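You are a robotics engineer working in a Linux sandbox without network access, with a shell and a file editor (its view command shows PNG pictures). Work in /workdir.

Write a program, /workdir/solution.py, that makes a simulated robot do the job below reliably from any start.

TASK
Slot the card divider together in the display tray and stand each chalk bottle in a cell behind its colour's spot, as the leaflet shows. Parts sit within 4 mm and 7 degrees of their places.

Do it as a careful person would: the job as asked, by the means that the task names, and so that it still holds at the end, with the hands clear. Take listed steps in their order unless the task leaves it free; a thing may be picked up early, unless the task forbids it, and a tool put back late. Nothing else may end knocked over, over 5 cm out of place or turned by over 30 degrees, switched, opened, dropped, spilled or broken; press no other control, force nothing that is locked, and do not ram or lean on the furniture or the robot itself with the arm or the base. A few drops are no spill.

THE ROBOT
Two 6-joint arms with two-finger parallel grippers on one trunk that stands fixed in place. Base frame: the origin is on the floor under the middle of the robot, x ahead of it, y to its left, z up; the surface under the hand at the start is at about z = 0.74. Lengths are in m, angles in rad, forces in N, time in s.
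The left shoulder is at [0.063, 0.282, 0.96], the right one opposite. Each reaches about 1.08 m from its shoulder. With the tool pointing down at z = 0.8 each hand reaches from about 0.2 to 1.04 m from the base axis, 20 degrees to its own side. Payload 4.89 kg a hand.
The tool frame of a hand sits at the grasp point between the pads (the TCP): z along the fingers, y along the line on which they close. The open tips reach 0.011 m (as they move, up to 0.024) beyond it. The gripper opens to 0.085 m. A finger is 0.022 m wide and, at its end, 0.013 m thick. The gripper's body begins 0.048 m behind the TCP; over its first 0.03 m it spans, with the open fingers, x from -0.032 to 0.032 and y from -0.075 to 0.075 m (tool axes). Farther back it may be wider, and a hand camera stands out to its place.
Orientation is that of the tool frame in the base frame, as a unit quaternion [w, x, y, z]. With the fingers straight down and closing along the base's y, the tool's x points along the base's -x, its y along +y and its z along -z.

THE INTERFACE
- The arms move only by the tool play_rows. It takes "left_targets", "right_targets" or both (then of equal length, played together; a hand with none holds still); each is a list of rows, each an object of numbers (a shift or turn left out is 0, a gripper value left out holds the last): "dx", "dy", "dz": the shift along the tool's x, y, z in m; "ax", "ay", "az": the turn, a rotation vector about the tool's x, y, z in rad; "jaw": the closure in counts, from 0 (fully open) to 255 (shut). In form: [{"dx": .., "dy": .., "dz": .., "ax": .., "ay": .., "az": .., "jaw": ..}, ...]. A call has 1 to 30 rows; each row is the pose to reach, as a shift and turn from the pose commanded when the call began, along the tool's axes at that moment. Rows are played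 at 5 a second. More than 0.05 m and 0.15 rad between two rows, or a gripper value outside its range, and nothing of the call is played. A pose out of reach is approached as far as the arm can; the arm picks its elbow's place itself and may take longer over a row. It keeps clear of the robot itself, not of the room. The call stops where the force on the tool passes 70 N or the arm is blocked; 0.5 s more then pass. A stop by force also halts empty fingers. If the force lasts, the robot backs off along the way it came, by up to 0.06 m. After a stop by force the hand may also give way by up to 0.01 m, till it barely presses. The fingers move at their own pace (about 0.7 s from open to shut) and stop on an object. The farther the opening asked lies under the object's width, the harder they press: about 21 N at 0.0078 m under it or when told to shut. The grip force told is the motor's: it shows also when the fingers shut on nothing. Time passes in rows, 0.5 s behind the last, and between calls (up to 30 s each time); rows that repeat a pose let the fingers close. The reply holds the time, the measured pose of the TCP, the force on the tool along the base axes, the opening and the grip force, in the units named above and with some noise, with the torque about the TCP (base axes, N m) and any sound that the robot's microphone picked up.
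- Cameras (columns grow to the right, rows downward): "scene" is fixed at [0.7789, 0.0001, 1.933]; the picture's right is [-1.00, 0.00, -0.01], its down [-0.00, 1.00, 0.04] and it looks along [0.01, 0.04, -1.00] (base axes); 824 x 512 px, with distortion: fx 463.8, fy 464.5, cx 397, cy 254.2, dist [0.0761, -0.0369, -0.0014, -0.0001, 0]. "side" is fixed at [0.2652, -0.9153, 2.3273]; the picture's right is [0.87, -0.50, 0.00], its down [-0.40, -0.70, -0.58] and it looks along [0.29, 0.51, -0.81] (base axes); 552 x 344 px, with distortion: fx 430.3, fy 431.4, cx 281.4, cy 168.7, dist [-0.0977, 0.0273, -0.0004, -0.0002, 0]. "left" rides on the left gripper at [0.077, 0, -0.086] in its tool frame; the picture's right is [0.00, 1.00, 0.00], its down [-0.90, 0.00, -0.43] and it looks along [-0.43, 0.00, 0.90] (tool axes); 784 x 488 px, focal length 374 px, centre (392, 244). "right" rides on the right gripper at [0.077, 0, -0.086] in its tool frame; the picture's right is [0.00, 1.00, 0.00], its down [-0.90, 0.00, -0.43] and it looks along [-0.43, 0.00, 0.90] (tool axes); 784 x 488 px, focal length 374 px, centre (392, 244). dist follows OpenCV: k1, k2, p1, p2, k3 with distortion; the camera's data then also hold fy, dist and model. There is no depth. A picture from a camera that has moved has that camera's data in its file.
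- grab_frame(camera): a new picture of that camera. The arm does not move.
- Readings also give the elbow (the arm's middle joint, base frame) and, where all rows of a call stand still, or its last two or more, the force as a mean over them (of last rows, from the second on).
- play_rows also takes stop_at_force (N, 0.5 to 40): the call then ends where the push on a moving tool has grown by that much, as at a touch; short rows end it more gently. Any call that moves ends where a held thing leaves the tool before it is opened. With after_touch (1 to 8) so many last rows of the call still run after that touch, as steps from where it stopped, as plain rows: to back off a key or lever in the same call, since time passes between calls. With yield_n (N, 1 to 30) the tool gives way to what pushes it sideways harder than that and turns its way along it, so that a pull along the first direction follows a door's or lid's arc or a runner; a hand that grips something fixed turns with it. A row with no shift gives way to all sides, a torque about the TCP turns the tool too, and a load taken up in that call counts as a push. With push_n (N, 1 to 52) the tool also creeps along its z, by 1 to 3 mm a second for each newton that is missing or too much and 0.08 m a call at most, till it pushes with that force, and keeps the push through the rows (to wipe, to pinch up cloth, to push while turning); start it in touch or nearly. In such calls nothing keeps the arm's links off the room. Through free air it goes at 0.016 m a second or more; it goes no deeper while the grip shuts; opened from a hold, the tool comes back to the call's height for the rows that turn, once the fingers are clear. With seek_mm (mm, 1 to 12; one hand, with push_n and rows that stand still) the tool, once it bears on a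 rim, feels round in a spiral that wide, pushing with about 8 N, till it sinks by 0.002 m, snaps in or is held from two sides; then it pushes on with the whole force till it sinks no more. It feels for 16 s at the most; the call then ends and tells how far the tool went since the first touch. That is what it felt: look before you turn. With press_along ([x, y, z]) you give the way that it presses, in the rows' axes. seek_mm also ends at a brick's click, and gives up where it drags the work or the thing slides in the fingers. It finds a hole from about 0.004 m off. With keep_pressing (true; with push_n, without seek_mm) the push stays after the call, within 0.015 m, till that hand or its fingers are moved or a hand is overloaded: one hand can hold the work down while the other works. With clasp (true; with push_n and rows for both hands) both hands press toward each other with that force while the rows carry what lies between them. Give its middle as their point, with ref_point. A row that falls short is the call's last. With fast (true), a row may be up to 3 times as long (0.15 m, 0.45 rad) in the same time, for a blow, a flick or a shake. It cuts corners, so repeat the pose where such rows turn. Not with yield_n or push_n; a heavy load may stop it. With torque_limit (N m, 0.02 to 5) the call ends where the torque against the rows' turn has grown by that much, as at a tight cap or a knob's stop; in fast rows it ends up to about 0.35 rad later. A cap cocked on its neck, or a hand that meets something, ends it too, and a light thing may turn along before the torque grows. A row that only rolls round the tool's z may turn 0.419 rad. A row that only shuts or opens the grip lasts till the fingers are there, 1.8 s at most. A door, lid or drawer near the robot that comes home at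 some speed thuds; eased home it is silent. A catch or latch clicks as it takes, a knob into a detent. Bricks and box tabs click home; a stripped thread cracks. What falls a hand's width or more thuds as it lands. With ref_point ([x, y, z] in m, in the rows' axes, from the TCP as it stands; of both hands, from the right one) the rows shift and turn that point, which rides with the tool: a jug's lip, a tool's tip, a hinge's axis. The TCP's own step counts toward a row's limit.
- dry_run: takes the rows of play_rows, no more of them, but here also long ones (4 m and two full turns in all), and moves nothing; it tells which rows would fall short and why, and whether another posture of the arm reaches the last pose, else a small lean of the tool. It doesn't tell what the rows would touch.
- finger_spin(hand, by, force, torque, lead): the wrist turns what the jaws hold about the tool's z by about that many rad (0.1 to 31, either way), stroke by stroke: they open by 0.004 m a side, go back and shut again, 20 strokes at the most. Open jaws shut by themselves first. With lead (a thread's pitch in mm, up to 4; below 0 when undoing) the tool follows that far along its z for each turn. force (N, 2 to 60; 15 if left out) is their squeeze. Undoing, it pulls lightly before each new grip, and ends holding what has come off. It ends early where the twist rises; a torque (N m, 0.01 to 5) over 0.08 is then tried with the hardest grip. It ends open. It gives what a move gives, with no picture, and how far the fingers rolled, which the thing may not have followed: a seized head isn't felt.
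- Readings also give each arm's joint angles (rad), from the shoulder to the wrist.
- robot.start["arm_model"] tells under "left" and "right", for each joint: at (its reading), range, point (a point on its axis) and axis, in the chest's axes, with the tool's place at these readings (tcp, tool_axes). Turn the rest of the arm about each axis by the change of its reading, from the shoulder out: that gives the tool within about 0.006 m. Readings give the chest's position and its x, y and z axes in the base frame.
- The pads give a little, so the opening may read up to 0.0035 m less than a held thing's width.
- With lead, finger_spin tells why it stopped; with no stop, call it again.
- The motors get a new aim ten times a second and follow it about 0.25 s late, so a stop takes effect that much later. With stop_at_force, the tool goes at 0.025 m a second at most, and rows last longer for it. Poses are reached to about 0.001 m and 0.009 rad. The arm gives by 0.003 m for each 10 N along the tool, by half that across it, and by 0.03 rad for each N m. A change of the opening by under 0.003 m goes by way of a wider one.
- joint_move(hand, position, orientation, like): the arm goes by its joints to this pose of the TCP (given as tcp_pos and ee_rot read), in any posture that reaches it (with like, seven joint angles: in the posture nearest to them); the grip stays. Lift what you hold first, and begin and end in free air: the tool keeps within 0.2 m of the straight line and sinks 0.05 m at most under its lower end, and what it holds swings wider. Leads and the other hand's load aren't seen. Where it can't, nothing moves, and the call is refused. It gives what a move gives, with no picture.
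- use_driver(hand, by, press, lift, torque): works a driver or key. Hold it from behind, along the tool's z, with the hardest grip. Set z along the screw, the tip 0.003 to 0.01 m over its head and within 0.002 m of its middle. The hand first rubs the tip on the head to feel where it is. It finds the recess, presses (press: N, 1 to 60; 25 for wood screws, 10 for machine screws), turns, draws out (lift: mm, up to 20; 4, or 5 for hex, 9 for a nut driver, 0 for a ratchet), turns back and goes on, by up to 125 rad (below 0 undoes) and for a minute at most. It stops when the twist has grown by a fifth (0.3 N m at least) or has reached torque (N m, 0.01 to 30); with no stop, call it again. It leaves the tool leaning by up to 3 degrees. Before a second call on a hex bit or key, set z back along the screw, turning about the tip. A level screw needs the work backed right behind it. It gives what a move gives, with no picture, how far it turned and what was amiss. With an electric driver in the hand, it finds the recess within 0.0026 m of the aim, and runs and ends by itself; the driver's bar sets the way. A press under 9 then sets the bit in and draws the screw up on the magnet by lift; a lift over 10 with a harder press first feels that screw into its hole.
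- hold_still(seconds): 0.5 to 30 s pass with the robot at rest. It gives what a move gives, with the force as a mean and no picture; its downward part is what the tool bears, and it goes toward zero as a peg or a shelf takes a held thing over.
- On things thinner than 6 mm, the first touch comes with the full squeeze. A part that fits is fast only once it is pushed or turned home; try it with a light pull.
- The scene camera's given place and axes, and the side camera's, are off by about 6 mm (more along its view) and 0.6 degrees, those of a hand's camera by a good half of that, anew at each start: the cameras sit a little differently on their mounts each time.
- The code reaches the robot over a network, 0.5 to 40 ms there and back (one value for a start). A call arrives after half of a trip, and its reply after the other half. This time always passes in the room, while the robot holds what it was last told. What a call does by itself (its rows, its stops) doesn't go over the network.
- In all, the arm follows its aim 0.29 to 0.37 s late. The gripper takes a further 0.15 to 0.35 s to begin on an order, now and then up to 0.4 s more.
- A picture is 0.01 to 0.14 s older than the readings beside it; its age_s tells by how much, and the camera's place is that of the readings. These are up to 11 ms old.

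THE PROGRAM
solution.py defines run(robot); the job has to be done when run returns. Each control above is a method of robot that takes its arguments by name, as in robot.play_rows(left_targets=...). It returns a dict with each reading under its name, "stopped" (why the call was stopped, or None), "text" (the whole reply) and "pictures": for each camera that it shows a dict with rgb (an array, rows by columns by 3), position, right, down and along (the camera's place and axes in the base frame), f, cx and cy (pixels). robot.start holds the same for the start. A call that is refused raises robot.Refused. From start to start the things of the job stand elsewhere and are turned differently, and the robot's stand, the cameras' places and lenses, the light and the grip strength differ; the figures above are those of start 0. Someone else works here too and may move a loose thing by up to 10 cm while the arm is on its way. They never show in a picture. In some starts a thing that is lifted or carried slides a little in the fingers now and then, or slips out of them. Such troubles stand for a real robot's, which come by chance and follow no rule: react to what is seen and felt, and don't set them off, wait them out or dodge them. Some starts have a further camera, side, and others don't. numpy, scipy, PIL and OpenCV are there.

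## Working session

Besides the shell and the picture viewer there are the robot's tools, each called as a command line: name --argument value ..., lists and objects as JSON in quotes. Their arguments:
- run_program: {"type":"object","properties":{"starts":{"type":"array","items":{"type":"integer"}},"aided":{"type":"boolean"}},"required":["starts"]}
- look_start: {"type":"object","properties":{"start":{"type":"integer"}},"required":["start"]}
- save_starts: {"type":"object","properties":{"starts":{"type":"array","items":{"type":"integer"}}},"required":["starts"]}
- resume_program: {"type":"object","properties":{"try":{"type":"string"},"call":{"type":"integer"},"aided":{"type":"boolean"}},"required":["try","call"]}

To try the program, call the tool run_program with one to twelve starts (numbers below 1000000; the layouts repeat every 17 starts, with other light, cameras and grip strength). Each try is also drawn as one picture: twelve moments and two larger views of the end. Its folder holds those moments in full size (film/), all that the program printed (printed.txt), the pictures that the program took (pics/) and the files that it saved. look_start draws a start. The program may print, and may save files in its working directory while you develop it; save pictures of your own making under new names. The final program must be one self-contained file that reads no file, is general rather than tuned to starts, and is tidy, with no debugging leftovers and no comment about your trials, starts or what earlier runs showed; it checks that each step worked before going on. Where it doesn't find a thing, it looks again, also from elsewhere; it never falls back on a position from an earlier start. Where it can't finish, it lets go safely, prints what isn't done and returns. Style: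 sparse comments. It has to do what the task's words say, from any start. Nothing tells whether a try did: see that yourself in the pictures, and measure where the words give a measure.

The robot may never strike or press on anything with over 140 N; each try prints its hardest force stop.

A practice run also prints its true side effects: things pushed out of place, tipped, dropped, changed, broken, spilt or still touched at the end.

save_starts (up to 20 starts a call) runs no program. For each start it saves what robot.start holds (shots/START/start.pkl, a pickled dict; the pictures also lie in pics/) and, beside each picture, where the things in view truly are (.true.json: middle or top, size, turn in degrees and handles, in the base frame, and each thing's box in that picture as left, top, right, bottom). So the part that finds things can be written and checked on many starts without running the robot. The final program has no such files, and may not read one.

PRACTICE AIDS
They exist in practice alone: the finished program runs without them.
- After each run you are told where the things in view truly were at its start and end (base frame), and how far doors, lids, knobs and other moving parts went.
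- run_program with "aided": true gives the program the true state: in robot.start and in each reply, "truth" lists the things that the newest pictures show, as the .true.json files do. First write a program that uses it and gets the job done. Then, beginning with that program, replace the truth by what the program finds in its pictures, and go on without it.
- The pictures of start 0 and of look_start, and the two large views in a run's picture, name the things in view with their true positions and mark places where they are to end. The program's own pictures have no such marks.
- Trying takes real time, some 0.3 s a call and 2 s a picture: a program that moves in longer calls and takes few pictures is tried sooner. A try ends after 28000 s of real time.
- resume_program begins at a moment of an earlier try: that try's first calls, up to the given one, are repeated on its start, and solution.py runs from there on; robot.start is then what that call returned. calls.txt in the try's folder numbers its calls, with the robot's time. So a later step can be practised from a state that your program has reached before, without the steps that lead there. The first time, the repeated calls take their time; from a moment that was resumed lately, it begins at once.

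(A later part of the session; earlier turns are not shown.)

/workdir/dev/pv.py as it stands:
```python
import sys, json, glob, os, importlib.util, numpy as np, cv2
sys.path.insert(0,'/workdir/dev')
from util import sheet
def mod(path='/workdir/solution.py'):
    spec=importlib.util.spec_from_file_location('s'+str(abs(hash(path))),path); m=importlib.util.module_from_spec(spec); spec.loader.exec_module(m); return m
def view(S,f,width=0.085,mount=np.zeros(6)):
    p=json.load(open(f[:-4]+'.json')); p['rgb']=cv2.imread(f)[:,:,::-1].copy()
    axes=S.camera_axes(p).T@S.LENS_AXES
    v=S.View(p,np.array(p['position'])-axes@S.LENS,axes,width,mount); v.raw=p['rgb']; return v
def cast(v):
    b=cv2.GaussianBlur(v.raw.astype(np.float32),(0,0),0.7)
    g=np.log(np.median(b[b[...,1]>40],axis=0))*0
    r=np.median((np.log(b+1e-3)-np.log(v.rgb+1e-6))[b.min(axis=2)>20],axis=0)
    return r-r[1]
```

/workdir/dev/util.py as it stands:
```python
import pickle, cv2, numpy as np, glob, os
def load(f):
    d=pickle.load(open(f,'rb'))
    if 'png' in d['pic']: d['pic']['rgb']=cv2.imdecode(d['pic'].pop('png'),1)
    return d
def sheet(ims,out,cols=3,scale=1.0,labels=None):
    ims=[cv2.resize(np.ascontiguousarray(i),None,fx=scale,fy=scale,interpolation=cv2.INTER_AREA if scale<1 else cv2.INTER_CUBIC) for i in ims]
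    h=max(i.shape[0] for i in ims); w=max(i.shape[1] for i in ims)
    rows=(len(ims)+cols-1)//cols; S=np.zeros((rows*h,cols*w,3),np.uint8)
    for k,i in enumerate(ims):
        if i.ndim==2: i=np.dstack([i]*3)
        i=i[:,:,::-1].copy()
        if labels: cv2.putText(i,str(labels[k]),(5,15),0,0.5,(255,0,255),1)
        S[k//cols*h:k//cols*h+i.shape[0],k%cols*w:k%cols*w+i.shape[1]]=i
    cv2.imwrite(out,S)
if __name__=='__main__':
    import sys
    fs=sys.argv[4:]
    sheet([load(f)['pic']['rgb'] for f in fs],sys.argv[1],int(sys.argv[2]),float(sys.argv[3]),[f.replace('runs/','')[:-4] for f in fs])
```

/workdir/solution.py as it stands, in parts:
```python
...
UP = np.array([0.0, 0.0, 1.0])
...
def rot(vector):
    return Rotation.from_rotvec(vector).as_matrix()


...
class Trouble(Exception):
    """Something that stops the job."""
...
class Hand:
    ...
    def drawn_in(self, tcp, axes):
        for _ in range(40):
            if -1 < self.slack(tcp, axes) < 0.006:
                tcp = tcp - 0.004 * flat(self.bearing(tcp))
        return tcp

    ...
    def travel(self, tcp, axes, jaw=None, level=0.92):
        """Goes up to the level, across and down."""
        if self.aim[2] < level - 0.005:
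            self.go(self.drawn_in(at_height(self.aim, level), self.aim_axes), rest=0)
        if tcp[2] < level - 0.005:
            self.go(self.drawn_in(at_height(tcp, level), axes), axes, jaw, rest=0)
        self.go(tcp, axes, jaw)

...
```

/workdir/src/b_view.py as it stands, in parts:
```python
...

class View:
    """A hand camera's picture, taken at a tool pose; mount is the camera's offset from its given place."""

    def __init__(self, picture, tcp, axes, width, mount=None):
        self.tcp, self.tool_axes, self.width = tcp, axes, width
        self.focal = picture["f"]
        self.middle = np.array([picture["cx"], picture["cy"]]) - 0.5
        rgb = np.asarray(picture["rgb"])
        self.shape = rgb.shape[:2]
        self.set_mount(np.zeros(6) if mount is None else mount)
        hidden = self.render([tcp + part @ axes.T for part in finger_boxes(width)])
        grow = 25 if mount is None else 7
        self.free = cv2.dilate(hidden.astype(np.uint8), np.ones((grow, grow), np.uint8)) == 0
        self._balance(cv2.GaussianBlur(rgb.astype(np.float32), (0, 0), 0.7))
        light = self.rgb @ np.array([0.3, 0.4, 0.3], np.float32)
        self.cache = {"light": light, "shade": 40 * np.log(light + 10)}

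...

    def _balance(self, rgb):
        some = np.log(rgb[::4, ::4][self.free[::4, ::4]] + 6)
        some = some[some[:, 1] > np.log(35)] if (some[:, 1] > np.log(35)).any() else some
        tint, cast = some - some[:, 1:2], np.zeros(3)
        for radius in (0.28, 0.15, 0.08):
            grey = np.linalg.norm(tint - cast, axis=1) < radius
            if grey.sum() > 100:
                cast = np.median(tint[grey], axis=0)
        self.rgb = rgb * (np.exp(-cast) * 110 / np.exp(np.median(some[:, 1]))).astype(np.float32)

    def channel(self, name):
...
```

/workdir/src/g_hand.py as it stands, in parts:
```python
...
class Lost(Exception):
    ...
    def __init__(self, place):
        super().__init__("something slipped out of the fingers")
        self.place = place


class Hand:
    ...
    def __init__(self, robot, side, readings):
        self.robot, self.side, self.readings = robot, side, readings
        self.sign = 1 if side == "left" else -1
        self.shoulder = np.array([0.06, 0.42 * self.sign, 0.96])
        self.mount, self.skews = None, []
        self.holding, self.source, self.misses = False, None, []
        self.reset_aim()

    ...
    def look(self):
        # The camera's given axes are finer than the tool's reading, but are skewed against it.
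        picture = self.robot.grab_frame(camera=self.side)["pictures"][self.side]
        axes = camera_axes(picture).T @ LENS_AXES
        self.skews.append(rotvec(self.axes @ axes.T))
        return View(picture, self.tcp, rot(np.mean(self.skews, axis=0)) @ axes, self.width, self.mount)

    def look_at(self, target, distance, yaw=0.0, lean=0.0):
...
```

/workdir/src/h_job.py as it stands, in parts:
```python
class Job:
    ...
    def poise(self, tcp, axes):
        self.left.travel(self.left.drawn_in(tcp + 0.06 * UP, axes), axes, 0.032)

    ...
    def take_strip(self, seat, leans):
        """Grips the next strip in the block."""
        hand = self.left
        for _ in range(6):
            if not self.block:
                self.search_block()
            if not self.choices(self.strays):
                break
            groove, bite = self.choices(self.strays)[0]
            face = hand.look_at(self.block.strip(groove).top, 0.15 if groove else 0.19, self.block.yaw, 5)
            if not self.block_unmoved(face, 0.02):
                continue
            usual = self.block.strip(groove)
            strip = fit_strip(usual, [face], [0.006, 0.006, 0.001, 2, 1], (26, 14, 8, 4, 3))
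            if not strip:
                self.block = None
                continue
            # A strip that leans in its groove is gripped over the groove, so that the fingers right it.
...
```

```bash
cd /workdir/dev; cat > t12.py <<'EOF'
from pv import *
from scipy.ndimage import gaussian_filter
import pickle
def stats(f):
    raw=cv2.imread(f)[:,:,::-1].astype(np.float32)
    rgb=cv2.GaussianBlur(raw,(0,0),0.7)[:300]
    some=np.log(rgb[::4,::4].reshape(-1,3)+6); some=some[some[:,1]>np.log(35)]
    t=(some-some[:,1:2])[:,[0,2]]
    H,xe,ye=np.histogram2d(t[:,0],t[:,1],100,[[-1,1],[-1,1]]); H=gaussian_filter(H,1.5)
    i,j=np.unravel_index(H.argmax(),H.shape); c=np.array([xe[i]+.01,ye[j]+.01])
    for r in (0.15,0.08): c=np.median(t[np.linalg.norm(t-c,axis=1)<r],axis=0)
    g=raw[:300,:,1]; hp=g-cv2.GaussianBlur(g,(0,0),1.5)
    med=np.exp(np.median(some[:,1]))
    noise=1.48*np.median(np.abs(hp))/med*110
    a=cv2.GaussianBlur(g,(0,0),0.5); b=cv2.GaussianBlur(g,(0,0),2.0)
    ga=np.hypot(*np.gradient(a)); gb=np.hypot(*np.gradient(b)); k=gb>np.percentile(gb,99)
    sharp=np.percentile(ga[k],90)/np.percentile(gb[k],90)
    return [c[0],c[1],np.hypot(*c),med,noise,sharp,(raw.max(axis=2)>252).mean()]
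rows={}
for d in glob.glob('/workdir/shots/*')+glob.glob('/workdir/runs/03[23]_*'):
    s=int(d.split('start')[-1].split('/')[-1])
    for side in ('left','right'):
        rows[s,side]=stats(f'{d}/pics/000_{side}.png')
pickle.dump(rows,open('light.pkl','wb'))
A=np.array(list(rows.values())); keys=list(rows)
ran=np.array([k[0]<200 for k in keys])
for c,n in enumerate('r b cast bright noise sharp blown'.split()):
    o=np.argsort(A[:,c])
    print(n,np.percentile(A[:,c],[0,5,50,95,100]).round(3),'ran',A[ran,c].min().round(3),A[ran,c].max().round(3),'| low',[f'{keys[i][0]}{keys[i][1][0]}' for i in o[:4]],'high',[f'{keys[i][0]}{keys[i][1][0]}' for i in o[::-1][:5]])
print((A[:,2]>0.28).mean(), rows[115,'left'])
EOF
python3 t12.py
```

```text
r [-0.065 -0.023  0.039  0.086  0.234] ran -0.065 0.234 | low ['9r', '296r', '211r', '268r'] high ['115l', '289r', '108r', '290r', '224l']
b [-0.27  -0.169 -0.101 -0.037  0.   ] ran -0.27 0.0 | low ['115l', '298r', '224l', '274r'] high ['114l', '259r', '261r', '217r', '287r']
cast [0.007 0.043 0.112 0.183 0.357] ran 0.007 0.357 | low ['114l', '259r', '217r', '287r'] high ['115l', '289r', '224l', '108r', '298r']
bright [ 88.15  101.565 123.591 150.994 184.107] ran 91.469 184.107 | low ['233l', '5r', '107r', '102r'] high ['120r', '1l', '105l', '202l', '258l']
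noise [0.632 0.7   0.851 1.071 1.189] ran 0.66 1.189 | low ['232l', '318l', '263l', '241r'] high ['107r', '121r', '306r', '278r', '251l']
sharp [1.721 1.89  2.423 2.91  3.167] ran 1.721 3.08 | low ['119l', '237l', '228r', '241r'] high ['215r', '302r', '272r', '4r', '245l']
blown [0.    0.    0.    0.003 0.022] ran 0.0 0.022 | low ['106r', '123l', '123r', '113l'] high ['1l', '246r', '120r', '295r', '105l']
0.003105590062111801 [np.float32(0.23410225), np.float32(-0.26976824), np.float32(0.3571817), np.float32(113.87666), np.float32(0.9505929), np.float32(2.9559016), np.float64(7.05712612914018e-05)]
```

```bash
cd /workdir; rm -rf src_v3; cp -r src src_v3; cp solution.py dev/solution_v3.py; cat dev/sub.py; cat build.sh; grep -n "View(" src/*.py dev/wrap.py dev/drop*.py; grep -n "poise" src/*.py
python3 - <<'EOF'
import re
def edit(path, old, new):
    s=open(path).read(); assert s.count(old)==1,(path,old,s.count(old)); open(path,'w').write(s.replace(old,new))
v='/workdir/src/b_view.py'
edit(v,'def __init__(self, picture, tcp, axes, width, mount=None):','def __init__(self, picture, tcp, axes, width, mount, casts):')
edit(v,'self._balance(cv2.GaussianBlur(rgb.astype(np.float32), (0, 0), 0.7))','self._balance(cv2.GaussianBlur(rgb.astype(np.float32), (0, 0), 0.7), casts)')
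edit(v,'''    def _balance(self, rgb):
        some = np.log(rgb[::4, ::4][self.free[::4, ::4]] + 6)
        some = some[some[:, 1] > np.log(35)] if (some[:, 1] > np.log(35)).any() else some
        tint, cast = some - some[:, 1:2], np.zeros(3)
        for radius in (0.28, 0.15, 0.08):
            grey = np.linalg.norm(tint - cast, axis=1) < radius
            if grey.sum() > 100:
                cast = np.median(tint[grey], axis=0)
        self.rgb = rgb * (np.exp(-cast) * 110 / np.exp(np.median(some[:, 1]))).astype(np.float32)
''','''    def _balance(self, rgb, casts):
        """Takes out the colour cast, starting from the camera's earlier ones or else from the commonest tint."""
        some = np.log(rgb[::4, ::4][self.free[::4, ::4]] + 6)
        some = some[some[:, 1] > np.log(35)] if (some[:, 1] > np.log(35)).any() else some
        tint = some - some[:, 1:2]
        self.cast = np.median(casts, axis=0) if casts else commonest(tint[::10], 0.04)
        for radius in (0.2, 0.15, 0.08):
            grey = np.linalg.norm(tint - self.cast, axis=1) < radius
            if grey.sum() > 100:
                self.cast = np.median(tint[grey], axis=0)
        self.rgb = rgb * (np.exp(-self.cast) * 110 / np.exp(np.median(some[:, 1]))).astype(np.float32)
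''')
edit(v,'''class View:
''','''def commonest(values, radius):
    return values[np.argmax(cKDTree(values).query_ball_point(values, radius, return_length=True))]


class View:
''')
h='/workdir/src/g_hand.py'
edit(h,'self.mount, self.skews = None, []','self.mount, self.skews, self.casts = None, [], []')
edit(h,'''        return View(picture, self.tcp, rot(np.mean(self.skews, axis=0)) @ axes, self.width, self.mount)
''','''        view = View(picture, self.tcp, rot(np.mean(self.skews, axis=0)) @ axes, self.width, self.mount, self.casts)
        self.casts.append(view.cast)
        return view
''')
EOF
./build.sh; cat > dev/t13.py <<'EOF'
from pv import *
import pv
N=mod(); O=mod('/workdir/dev/solution_v3.py')
worst=[]
for d in sorted(glob.glob('/workdir/runs/03[23]_*')):
    out=[]
    for side in ('left','right'):
        casts=[]; diffs=[]
        for f in sorted(glob.glob(f'{d}/pics/*_{side}.png'))[1:]:
            o=view(O,f); p=json.load(open(f[:-4]+'.json')); p['rgb']=o.raw
            n=N.View(p,o.tcp,o.tool_axes,0.085,np.zeros(6),casts); casts.append(n.cast)
            b=cv2.GaussianBlur(o.raw.astype(np.float32),(0,0),0.7)[::8,::8]; k=b.min(axis=2)>20
            r=np.median(np.log(b[k])-np.log(o.rgb[::8,::8][k]),axis=0); r-=r[1]
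            diffs.append(np.linalg.norm(r-n.cast))
        C=np.array(casts); out.append(f'{side[0]} diff {max(diffs):.3f} spread {np.linalg.norm(C-np.median(C,axis=0),axis=1).max():.3f}')
    print(d[-3:],*out,flush=True)
EOF
cd dev; python3 t13.py
```

```text
def sub(p,a,b,n=1):
    p='/workdir/'+p
    s=open(p).read(); assert s.count(a)==n,(p,a,s.count(a)); open(p,'w').write(s.replace(a,b))
#!/bin/sh
cd /workdir; cat src/[a-z]_*.py > solution.py
[ "$1" = dev ] && cat dev/wrap.py >> solution.py
[ -n "$2" ] && cat dev/$2.py >> solution.py
python3 -m pyflakes solution.py 2>/dev/null; python3 -c "import solution"
src/g_hand.py:218:        return View(picture, self.tcp, rot(np.mean(self.skews, axis=0)) @ axes, self.width, self.mount)
src/h_job.py:125:    def poise(self, tcp, axes):
src/h_job.py:171:            self.poise(tcp, axes)
src/h_job.py:359:                self.poise(tcp, axes)
src/h_job.py:466:                self.poise(tcp, axes)
100 l diff 0.000 spread 0.010 r diff 0.000 spread 0.013
101 l diff 0.000 spread 0.027 r diff 0.000 spread 0.018
102 l diff 0.000 spread 0.014 r diff 0.000 spread 0.009
103 l diff 0.000 spread 0.011 r diff 0.000 spread 0.011
104 l diff 0.000 spread 0.012 r diff 0.000 spread 0.015
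105 l diff 0.000 spread 0.014 r diff 0.000 spread 0.010
106 l diff 0.000 spread 0.014 r diff 0.000 spread 0.013
107 l diff 0.000 spread 0.012 r diff 0.000 spread 0.014
108 l diff 0.000 spread 0.009 r diff 0.000 spread 0.010
109 l diff 0.000 spread 0.015 r diff 0.000 spread 0.008
110 l diff 0.000 spread 0.015 r diff 0.000 spread 0.017
111 l diff 0.000 spread 0.016 r diff 0.000 spread 0.022
112 l diff 0.000 spread 0.012 r diff 0.000 spread 0.015
113 l diff 0.000 spread 0.010 r diff 0.000 spread 0.011
114 l diff 0.000 spread 0.010 r diff 0.000 spread 0.013
115 l diff 0.326 spread 0.015 r diff 0.000 spread 0.003
116 l diff 0.000 spread 0.013 r diff 0.000 spread 0.017
117 l diff 0.000 spread 0.012 r diff 0.000 spread 0.013
118 l diff 0.000 spread 0.012 r diff 0.000 spread 0.011
119 l diff 0.000 spread 0.014 r diff 0.000 spread 0.008
120 l diff 0.000 spread 0.013 r diff 0.000 spread 0.015
121 l diff 0.000 spread 0.012 r diff 0.000 spread 0.015
122 l diff 0.000 spread 0.013 r diff 0.000 spread 0.010
123 l diff 0.000 spread 0.016 r diff 0.000 spread 0.013
```

```bash
cd /workdir; sed -n 316,450p src/h_job.py
```

```text
                hand.travel(tcp + 0.06 * UP, axes, 0.02)
                if hand.go(tcp, step=0.005, touch=5):
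                    hand.set_jaw(0.0)
                    hand.set_jaw(0.012)
                hand.rise(0.04)
                if high and self.press(spot.top):
                    felt_flush.append((slot, end))
        raise Trouble("the divider doesn't sit true in the tray")

    # Fallen strips

    def search_strip(self, seat, place):
        """The strip that was lost at the place: back in its groove, in its seat, or anywhere around."""
        for usual in (self.emptied, seat):
            if usual.length == seat.length and np.hypot(*(place - usual.top)[:2]) < 0.05:
                yaw = wrap(2 * (usual.yaw - 90)) / 2 if usual is self.emptied else -30 * (seat.length == SHORT)
                views = [self.left.look_at(usual.top, 0.19, yaw, lean) for lean in (0, 25)]
                strip = fit_strip(usual, views, [0.004, 0.004, 0.002, 2, 1], (16, 8, 4, 3))
                if strip and abs(strip.top[2] - usual.top[2]) < 0.004 and strip.within(usual):
                    return strip

        def pictures(target, distance):
            target = np.array([min(target[0], 0.98), max(target[1], self.right.tcp[1] + 0.17), target[2]])
            sides = (-115, 10), (-60, 20), (0, 25), (0, -15), (20 if self.steadying else 70, 15)
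            return [Lines(self.left.look_at(target, distance, yaw, lean)) for yaw, lean in sides]

        block, tray, along = self.block.foot, self.tray.middle, 0.1 * flat(self.block.yaw)
        for target in (place, (block + tray) / 2, block + along, block - along, tray):
            for guess in guess_loose_strips(seat.length, pictures(at_height(target, 0.77), 0.33), self.strips())[:2]:
                closer = pictures(guess.middle, 0.17 + seat.length / 2)
                likeness, strip = fit_either_way(guess, closer)
                if likeness > 0.55:
                    return levelled(strip, likeness, closer)
        raise Trouble("a strip that slipped away was not found")

    def take_stray(self, stray, seat, leans):
        """Grips a fallen strip as one in the block is gripped, or moves it so that this can be done, or puts it off."""
        things = self.things()
        self.fumbles += 1
        if stray.upright and self.fumbles < 3:
            point = stray.point(0, 0, -STRIP_BITE) + 0.6 * at_height(stray.point(0, 0, -STRIP_HEIGHT) - stray.top, 0)
            tcp, axes = self.strip_grasp(point, (stray.yaw, stray.yaw + 180), seat, leans)
            if hand_room(tcp, axes, (0.032, CARD), things) > 0.002 and np.linalg.norm(tcp - self.right.tcp) > 0.12:
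                self.poise(tcp, axes)
                return self.pinch(stray, tcp, seat)
        plan = not self.steadying and self.plan_lift(stray, things)
        if not plan or self.fumbles > 3:
            self.fumbles = 0
            if stray.length == SHORT and self.choices(self.strays + [stray]):
                self.strays.append(stray)
                return None
            if not self.steadying and self.push_stray(stray, things):
                return None
            if not plan:
                raise Trouble("a fallen strip lies where it can't be picked up")
        (tcp, axes, widths), (offer, strip, grip) = plan
        if not self.lift_stray(tcp, axes, widths):
            return None
        deeper = (self.left.source[0] - tcp) @ axes[:, 2]
        self.left.go(offer[0] + deeper * offer[1][:, 2], offer[1])
        return self.hand_over(strip, grip) and self.hand_back(strip, grip, seat, leans)

    def meeting(self):
        return self.tray.middle * [0, 1, 0] + [0.72, 0.2, 0.98]

    def plan_lift(self, stray, things):
        """How the left hand can pick the strip up, and how the right one can then take it from there."""
        options = []
        for cost, tcp, axes, widths in loose_grips(stray.length):
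            # Pads that come askew swing the strip into line with them.
            for askew in (0, 15, -15, 28, -28) if widths[1] == CARD else (0,):
                now = stray.axes @ axes @ rot([np.radians(askew), 0, 0])
                place = tcp_for(stray.point(*(tcp + PAD * axes[:, 2])), now)
                room = hand_room(place, now, widths, things) if self.left.reaches(place, now, 0.004) else 0
                if room > 0.002:
                    unease = 0.7 * abs(askew) + 40 * now[2, 2] + 30 * max(0.0, now[1, 2]) - 3000 * min(room, 0.008)
                    unease += 60 * self.left.has_missed(place, now)
                    options.append((cost + unease, (place, now, widths), (tcp, axes, widths)))
        for _, lift, grip in sorted(options, key=first):
            handover = self.plan_handover(stray.length, *grip)
            if handover:
                return lift, handover
        return None

    def plan_handover(self, length, tcp, axes, widths):
        """The left hand's pose for offering a strip so gripped, the strip there, and the right hand's grip on it."""
        for corner, corner_axes in corner_grips(length):
            ours, theirs = axes[:, 2], corner_axes[:, 2]
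            for yaw, tip in itertools.product((90, 70, 110, 50), (0, 0.3, -0.2)) if abs(ours @ theirs) < 0.72 else ():
                spin = frame(tip * flat(yaw - 90) - UP, flat(yaw)) @ frame(ours + theirs, theirs - ours).T
                strip = Strip(length, self.meeting() - spin @ (tcp + corner) / 2, spin)
                left, right = (strip.point(*tcp), spin @ axes), (strip.point(*corner), spin @ corner_axes)
                if self.left.reaches(*left, 0.03) and self.right.reaches(*right, 0.03):
                    points = np.concatenate([skin(left[0] + part @ left[1].T, 0.012) for part in hand_boxes(*widths)])
                    if hand_room(*right, (0.03, CARD), points) > 0.006:
                        return left, strip, (corner, corner_axes)
                    break
        return None

    def lift_stray(self, tcp, axes, widths):
        hand, (opening, width) = self.left, widths
        hand.travel(tcp - 0.05 * axes[:, 2], axes, opening, 0.95)
        # Across its width, a strip is only caught if the fingertips bear on what it lies on.
        if not hand.go(tcp + (0.013 if width > CARD else 0) * axes[:, 2], step=0.003, touch=3) and width == CARD:
            hand.back_off(0.002)
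        if hand.grip(*((CARD_WIDTHS[0], 0.012) if width == CARD else (width - 0.006, width + 0.004))):
            self.fumbles = 0
            hand.rise(CARRY - hand.aim[2])
            return True
        hand.misses.append((tcp, axes))
        hand.set_jaw(opening)
        hand.back_off(0.05)
        return False

    def hand_over(self, strip, grip):
        """The right hand takes the offered strip by a corner."""
        left, right = self.left, self.right
        sides = (30, 30), (70, 45), (105, 25)
        pictures = [Lines(right.look_at(self.meeting(), 0.27, yaw, lean)) for yaw, lean in sides]
        likeness, seen = fit_loose_strip(strip, pictures, (8, 4, 1.5))
        for guess in (seen, strip) if likeness > 0.4 else (strip, seen):
            tcp, axes = guess.point(*grip[0]), guess.axes @ grip[1]
            right.go(tcp - 0.1 * axes[:, 2], axes, 0.03, rest=0)
            right.go(tcp - 0.04 * axes[:, 2])
            if right.go(tcp, step=0.005, touch=4) and right.grip(*CARD_WIDTHS):
                left.release()
                left.back_off(0.09)
                left.park()
                return True
            right.set_jaw(0.03)
            right.back_off(0.09)
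        right.park()
        left.put_back()
        return False
```

```bash
cd /workdir; python3 - <<'EOF'
import sys; sys.path.insert(0,'/workdir/dev'); from sub import sub
j='src/h_job.py'
sub(j,'''    def poise(self, tcp, axes):
        self.left.travel(self.left.drawn_in(tcp + 0.06 * UP, axes), axes, 0.032)
''','''    def poise(self, tcp, axes, above=0.06):
        self.left.travel(self.left.drawn_in(tcp + above * UP, axes), axes, 0.032)
''')
sub(j,'''        """Grips the next strip in the block."""
        hand = self.left
        for _ in range(6):
''','''        """Grips the next strip in the block; a further try looks at it from elsewhere."""
        hand = self.left
        for swing, above in ((0, 0.06), (0, 0.075), (-12, 0.09), (12, 0.06), (-12, 0.075), (12, 0.09)):
''')
sub(j,'0.15 if groove else 0.19, self.block.yaw, 5)','0.15 if groove else 0.19, self.block.yaw + swing, 5)')
sub(j,'''            self.poise(tcp, axes)
            edge_on''','''            self.poise(tcp, axes, above)
            edge_on''')
EOF
cat > dev/reject.py <<'EOF'


_unmoved = Job.block_unmoved
_count = {}


def _picky(self, view, leeway):
    ok = _unmoved(self, view, leeway)
    n = len(self.grooves)
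    if leeway < 0.01:
        _count[n] = _count.get(n, 0) + 1
        print("edge-on", n, _count[n], bool(ok))
        return ok and _count[n] > {4: 2, 3: 5, 2: 3, 1: 1}[n]
    if not ok:
        print("face rejected", n)
    return ok


Job.block_unmoved = _picky
Job.true_up_divider = lambda self: (_ for _ in ()).throw(Trouble("practice ends here"))
EOF
./build.sh plain reject; tail -5 solution.py
```

```text
    return ok


Job.block_unmoved = _picky
Job.true_up_divider = lambda self: (_ for _ in ()).throw(Trouble("practice ends here"))
```

run_program --starts '[115,114,119]' --aided true

```text
start 115: the program ran to its end; ended at 996 s after 394 calls; force stops 0; side effects: none; picture: runs/040_start115/film.png
truly, at the start (base frame, m): long divider strip middle [0.853, 0.284, 0.783], turned -91.0 degrees; short divider strip middle [0.688, 0.287, 0.783], turned -91.0 degrees; short divider strip middle [0.743, 0.286, 0.783], turned -91.0 degrees; short divider strip middle [0.798, 0.285, 0.783], turned -91.0 degrees; red chalk bottle middle [0.829, -0.468, 0.795], turned 155.0 degrees; red chalk bottle middle [0.65, -0.475, 0.795], turned 14.0 degrees; yellow chalk bottle middle [0.641, -0.237, 0.795], turned -82.0 degrees; yellow chalk bottle middle [0.893, -0.29, 0.795], turned -135.0 degrees; blue chalk bottle middle [0.733, -0.265, 0.795], turned 54.0 degrees; blue chalk bottle middle [0.757, -0.385, 0.795], turned 82.0 degrees; green chalk bottle middle [0.881, -0.193, 0.795], turned 12.0 degrees; green chalk bottle middle [0.638, -0.313, 0.795], turned -101.0 degrees; display tray middle [0.74, -0.05, 0.775], turned -90.0 degrees; grooved block middle [0.771, 0.286, 0.752], turned -91.0 degrees
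truly, at the end (base frame, m): long divider strip middle [0.74, -0.051, 0.785], turned -90.0 degrees; short divider strip middle [0.74, -0.104, 0.785], turned -180.0 degrees; short divider strip middle [0.739, 0.001, 0.785], turned 0.0 degrees; short divider strip middle [0.739, -0.052, 0.785], turned 0.0 degrees; red chalk bottle middle [0.829, -0.468, 0.795], turned 155.0 degrees; red chalk bottle middle [0.65, -0.475, 0.795], turned 14.0 degrees; yellow chalk bottle middle [0.641, -0.237, 0.795], turned -82.0 degrees; yellow chalk bottle middle [0.893, -0.29, 0.795], turned -135.0 degrees; blue chalk bottle middle [0.733, -0.265, 0.795], turned 54.0 degrees; blue chalk bottle middle [0.757, -0.385, 0.795], turned 82.0 degrees; green chalk bottle middle [0.881, -0.193, 0.795], turned 12.0 degrees; green chalk bottle middle [0.638, -0.313, 0.795], turned -101.0 degrees; grooved block middle [0.771, 0.286, 0.752], turned -91.0 degrees
edge-on 4 1 True
edge-on 4 2 True
edge-on 4 3 True
edge-on 3 1 True
edge-on 3 2 True
edge-on 3 3 True
edge-on 3 4 True
edge-on 3 5 True
edge-on 3 6 True
edge-on 2 1 True
edge-on 2 2 True
edge-on 2 3 True
edge-on 2 4 True
edge-on 1 1 True
edge-on 1 2 True
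Not finished: practice ends here. Still to place: 8 of the 8 bottles.

start 114: the program ran to its end; ended at 464 s after 217 calls; force stops 0; side effects: none; picture: runs/040_start114/film.png
truly, at the start (base frame, m): long divider strip middle [0.97, 0.273, 0.783], turned -56.0 degrees; short divider strip middle [0.833, 0.182, 0.783], turned -56.0 degrees; short divider strip middle [0.878, 0.212, 0.783], turned -56.0 degrees; short divider strip middle [0.924, 0.243, 0.783], turned -56.0 degrees; red chalk bottle middle [0.856, -0.47, 0.795], turned 142.0 degrees; red chalk bottle middle [0.775, -0.458, 0.795], turned 14.0 degrees; yellow chalk bottle middle [0.679, -0.226, 0.795], turned -107.0 degrees; yellow chalk bottle middle [0.918, -0.35, 0.795], turned -140.0 degrees; blue chalk bottle middle [0.769, -0.267, 0.795], turned 36.0 degrees; blue chalk bottle middle [0.828, -0.361, 0.795], turned 59.0 degrees; green chalk bottle middle [0.957, -0.272, 0.795], turned 158.0 degrees; green chalk bottle middle [0.706, -0.393, 0.795], turned 79.0 degrees; grooved block middle [0.901, 0.227, 0.752], turned -56.0 degrees; display tray middle [0.79, -0.05, 0.775], turned -90.0 degrees
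truly, at the end (base frame, m): long divider strip middle [0.789, -0.051, 0.785], turned -90.0 degrees; short divider strip middle [0.789, 0.002, 0.785], turned 0.0 degrees; short divider strip middle [0.79, -0.051, 0.785], turned 0.0 degrees; short divider strip middle [0.79, -0.104, 0.785], turned 0.0 degrees; red chalk bottle middle [0.856, -0.47, 0.795], turned 142.0 degrees; red chalk bottle middle [0.775, -0.458, 0.795], turned 14.0 degrees; yellow chalk bottle middle [0.679, -0.226, 0.795], turned -107.0 degrees; yellow chalk bottle middle [0.918, -0.35, 0.795], turned -140.0 degrees; blue chalk bottle middle [0.769, -0.267, 0.795], turned 36.0 degrees; blue chalk bottle middle [0.828, -0.361, 0.795], turned 59.0 degrees; green chalk bottle middle [0.957, -0.272, 0.795], turned 158.0 degrees; green chalk bottle middle [0.706, -0.393, 0.795], turned 79.0 degrees
edge-on 4 1 True
edge-on 4 2 True
edge-on 4 3 True
edge-on 3 1 True
edge-on 3 2 True
edge-on 3 3 True
edge-on 3 4 True
edge-on 3 5 True
edge-on 3 6 True
edge-on 2 1 True
edge-on 2 2 True
edge-on 2 3 True
edge-on 2 4 True
edge-on 1 1 True
edge-on 1 2 True
Not finished: practice ends here. Still to place: 8 of the 8 bottles.

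start 119: the program ran to its end; ended at 476 s after 216 calls; force stops 0; side effects: none; picture: runs/040_start119/film.png
truly, at the start (base frame, m): long divider strip middle [0.95, 0.401, 0.783], turned -74.0 degrees; short divider strip middle [0.791, 0.357, 0.783], turned -74.0 degrees; short divider strip middle [0.844, 0.372, 0.783], turned -74.0 degrees; short divider strip middle [0.897, 0.387, 0.783], turned -74.0 degrees; red chalk bottle middle [0.751, -0.365, 0.795], turned 135.0 degrees; red chalk bottle middle [0.617, -0.384, 0.795], turned -5.0 degrees; yellow chalk bottle middle [0.646, -0.158, 0.795], turned -86.0 degrees; yellow chalk bottle middle [0.963, -0.206, 0.795], turned -125.0 degrees; blue chalk bottle middle [0.875, -0.09, 0.795], turned 41.0 degrees; blue chalk bottle middle [0.819, -0.276, 0.795], turned 127.0 degrees; green chalk bottle middle [0.751, -0.159, 0.795], turned -50.0 degrees; green chalk bottle middle [0.66, -0.237, 0.795], turned -16.0 degrees; grooved block middle [0.871, 0.379, 0.752], turned -74.0 degrees; display tray middle [0.74, 0.05, 0.775], turned -90.0 degrees
truly, at the end (base frame, m): long divider strip middle [0.738, 0.049, 0.785], turned -90.0 degrees; short divider strip middle [0.738, 0.102, 0.785], turned 0.0 degrees; short divider strip middle [0.739, 0.049, 0.785], turned 0.0 degrees; short divider strip middle [0.738, -0.004, 0.785], turned 0.0 degrees; red chalk bottle middle [0.751, -0.365, 0.795], turned 135.0 degrees; red chalk bottle middle [0.617, -0.384, 0.795], turned -5.0 degrees; yellow chalk bottle middle [0.646, -0.158, 0.795], turned -86.0 degrees; yellow chalk bottle middle [0.963, -0.206, 0.795], turned -125.0 degrees; blue chalk bottle middle [0.875, -0.09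, 0.795], turned 41.0 degrees; blue chalk bottle middle [0.819, -0.276, 0.795], turned 127.0 degrees; green chalk bottle middle [0.751, -0.159, 0.795], turned -50.0 degrees; green chalk bottle middle [0.66, -0.237, 0.795], turned -16.0 degrees; grooved block middle [0.871, 0.379, 0.752], turned -74.0 degrees
edge-on 4 1 True
edge-on 4 2 True
edge-on 4 3 True
edge-on 3 1 True
edge-on 3 2 True
edge-on 3 3 True
edge-on 3 4 True
edge-on 3 5 True
edge-on 3 6 True
edge-on 2 1 True
edge-on 2 2 True
edge-on 2 3 True
edge-on 2 4 True
edge-on 1 1 True
edge-on 1 2 True
Not finished: practice ends here. Still to place: 8 of the 8 bottles.
```

```bash
cd /workdir; ./build.sh; tail -9 solution.py; awk 'length>120' solution.py | wc -l; diff dev/solution_v3.py solution.py | grep -c '^[<>]'; grep -n -E "truth|open\(|pickle|_picky" solution.py; md5sum solution.py
```

```text
def run(robot):
    job = Job(robot)
    try:
        job.do()
        print("The divider is built and all bottles stand in their cells.")
    except Exception as trouble:
        print(f"Not finished: {trouble}. Still to place: {' and '.join(job.undone()) or 'nothing'}.")
    job.clear_hands()
0
40
0d9dbf3259c0b94b38c4f8b583cc7090  solution.py
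```

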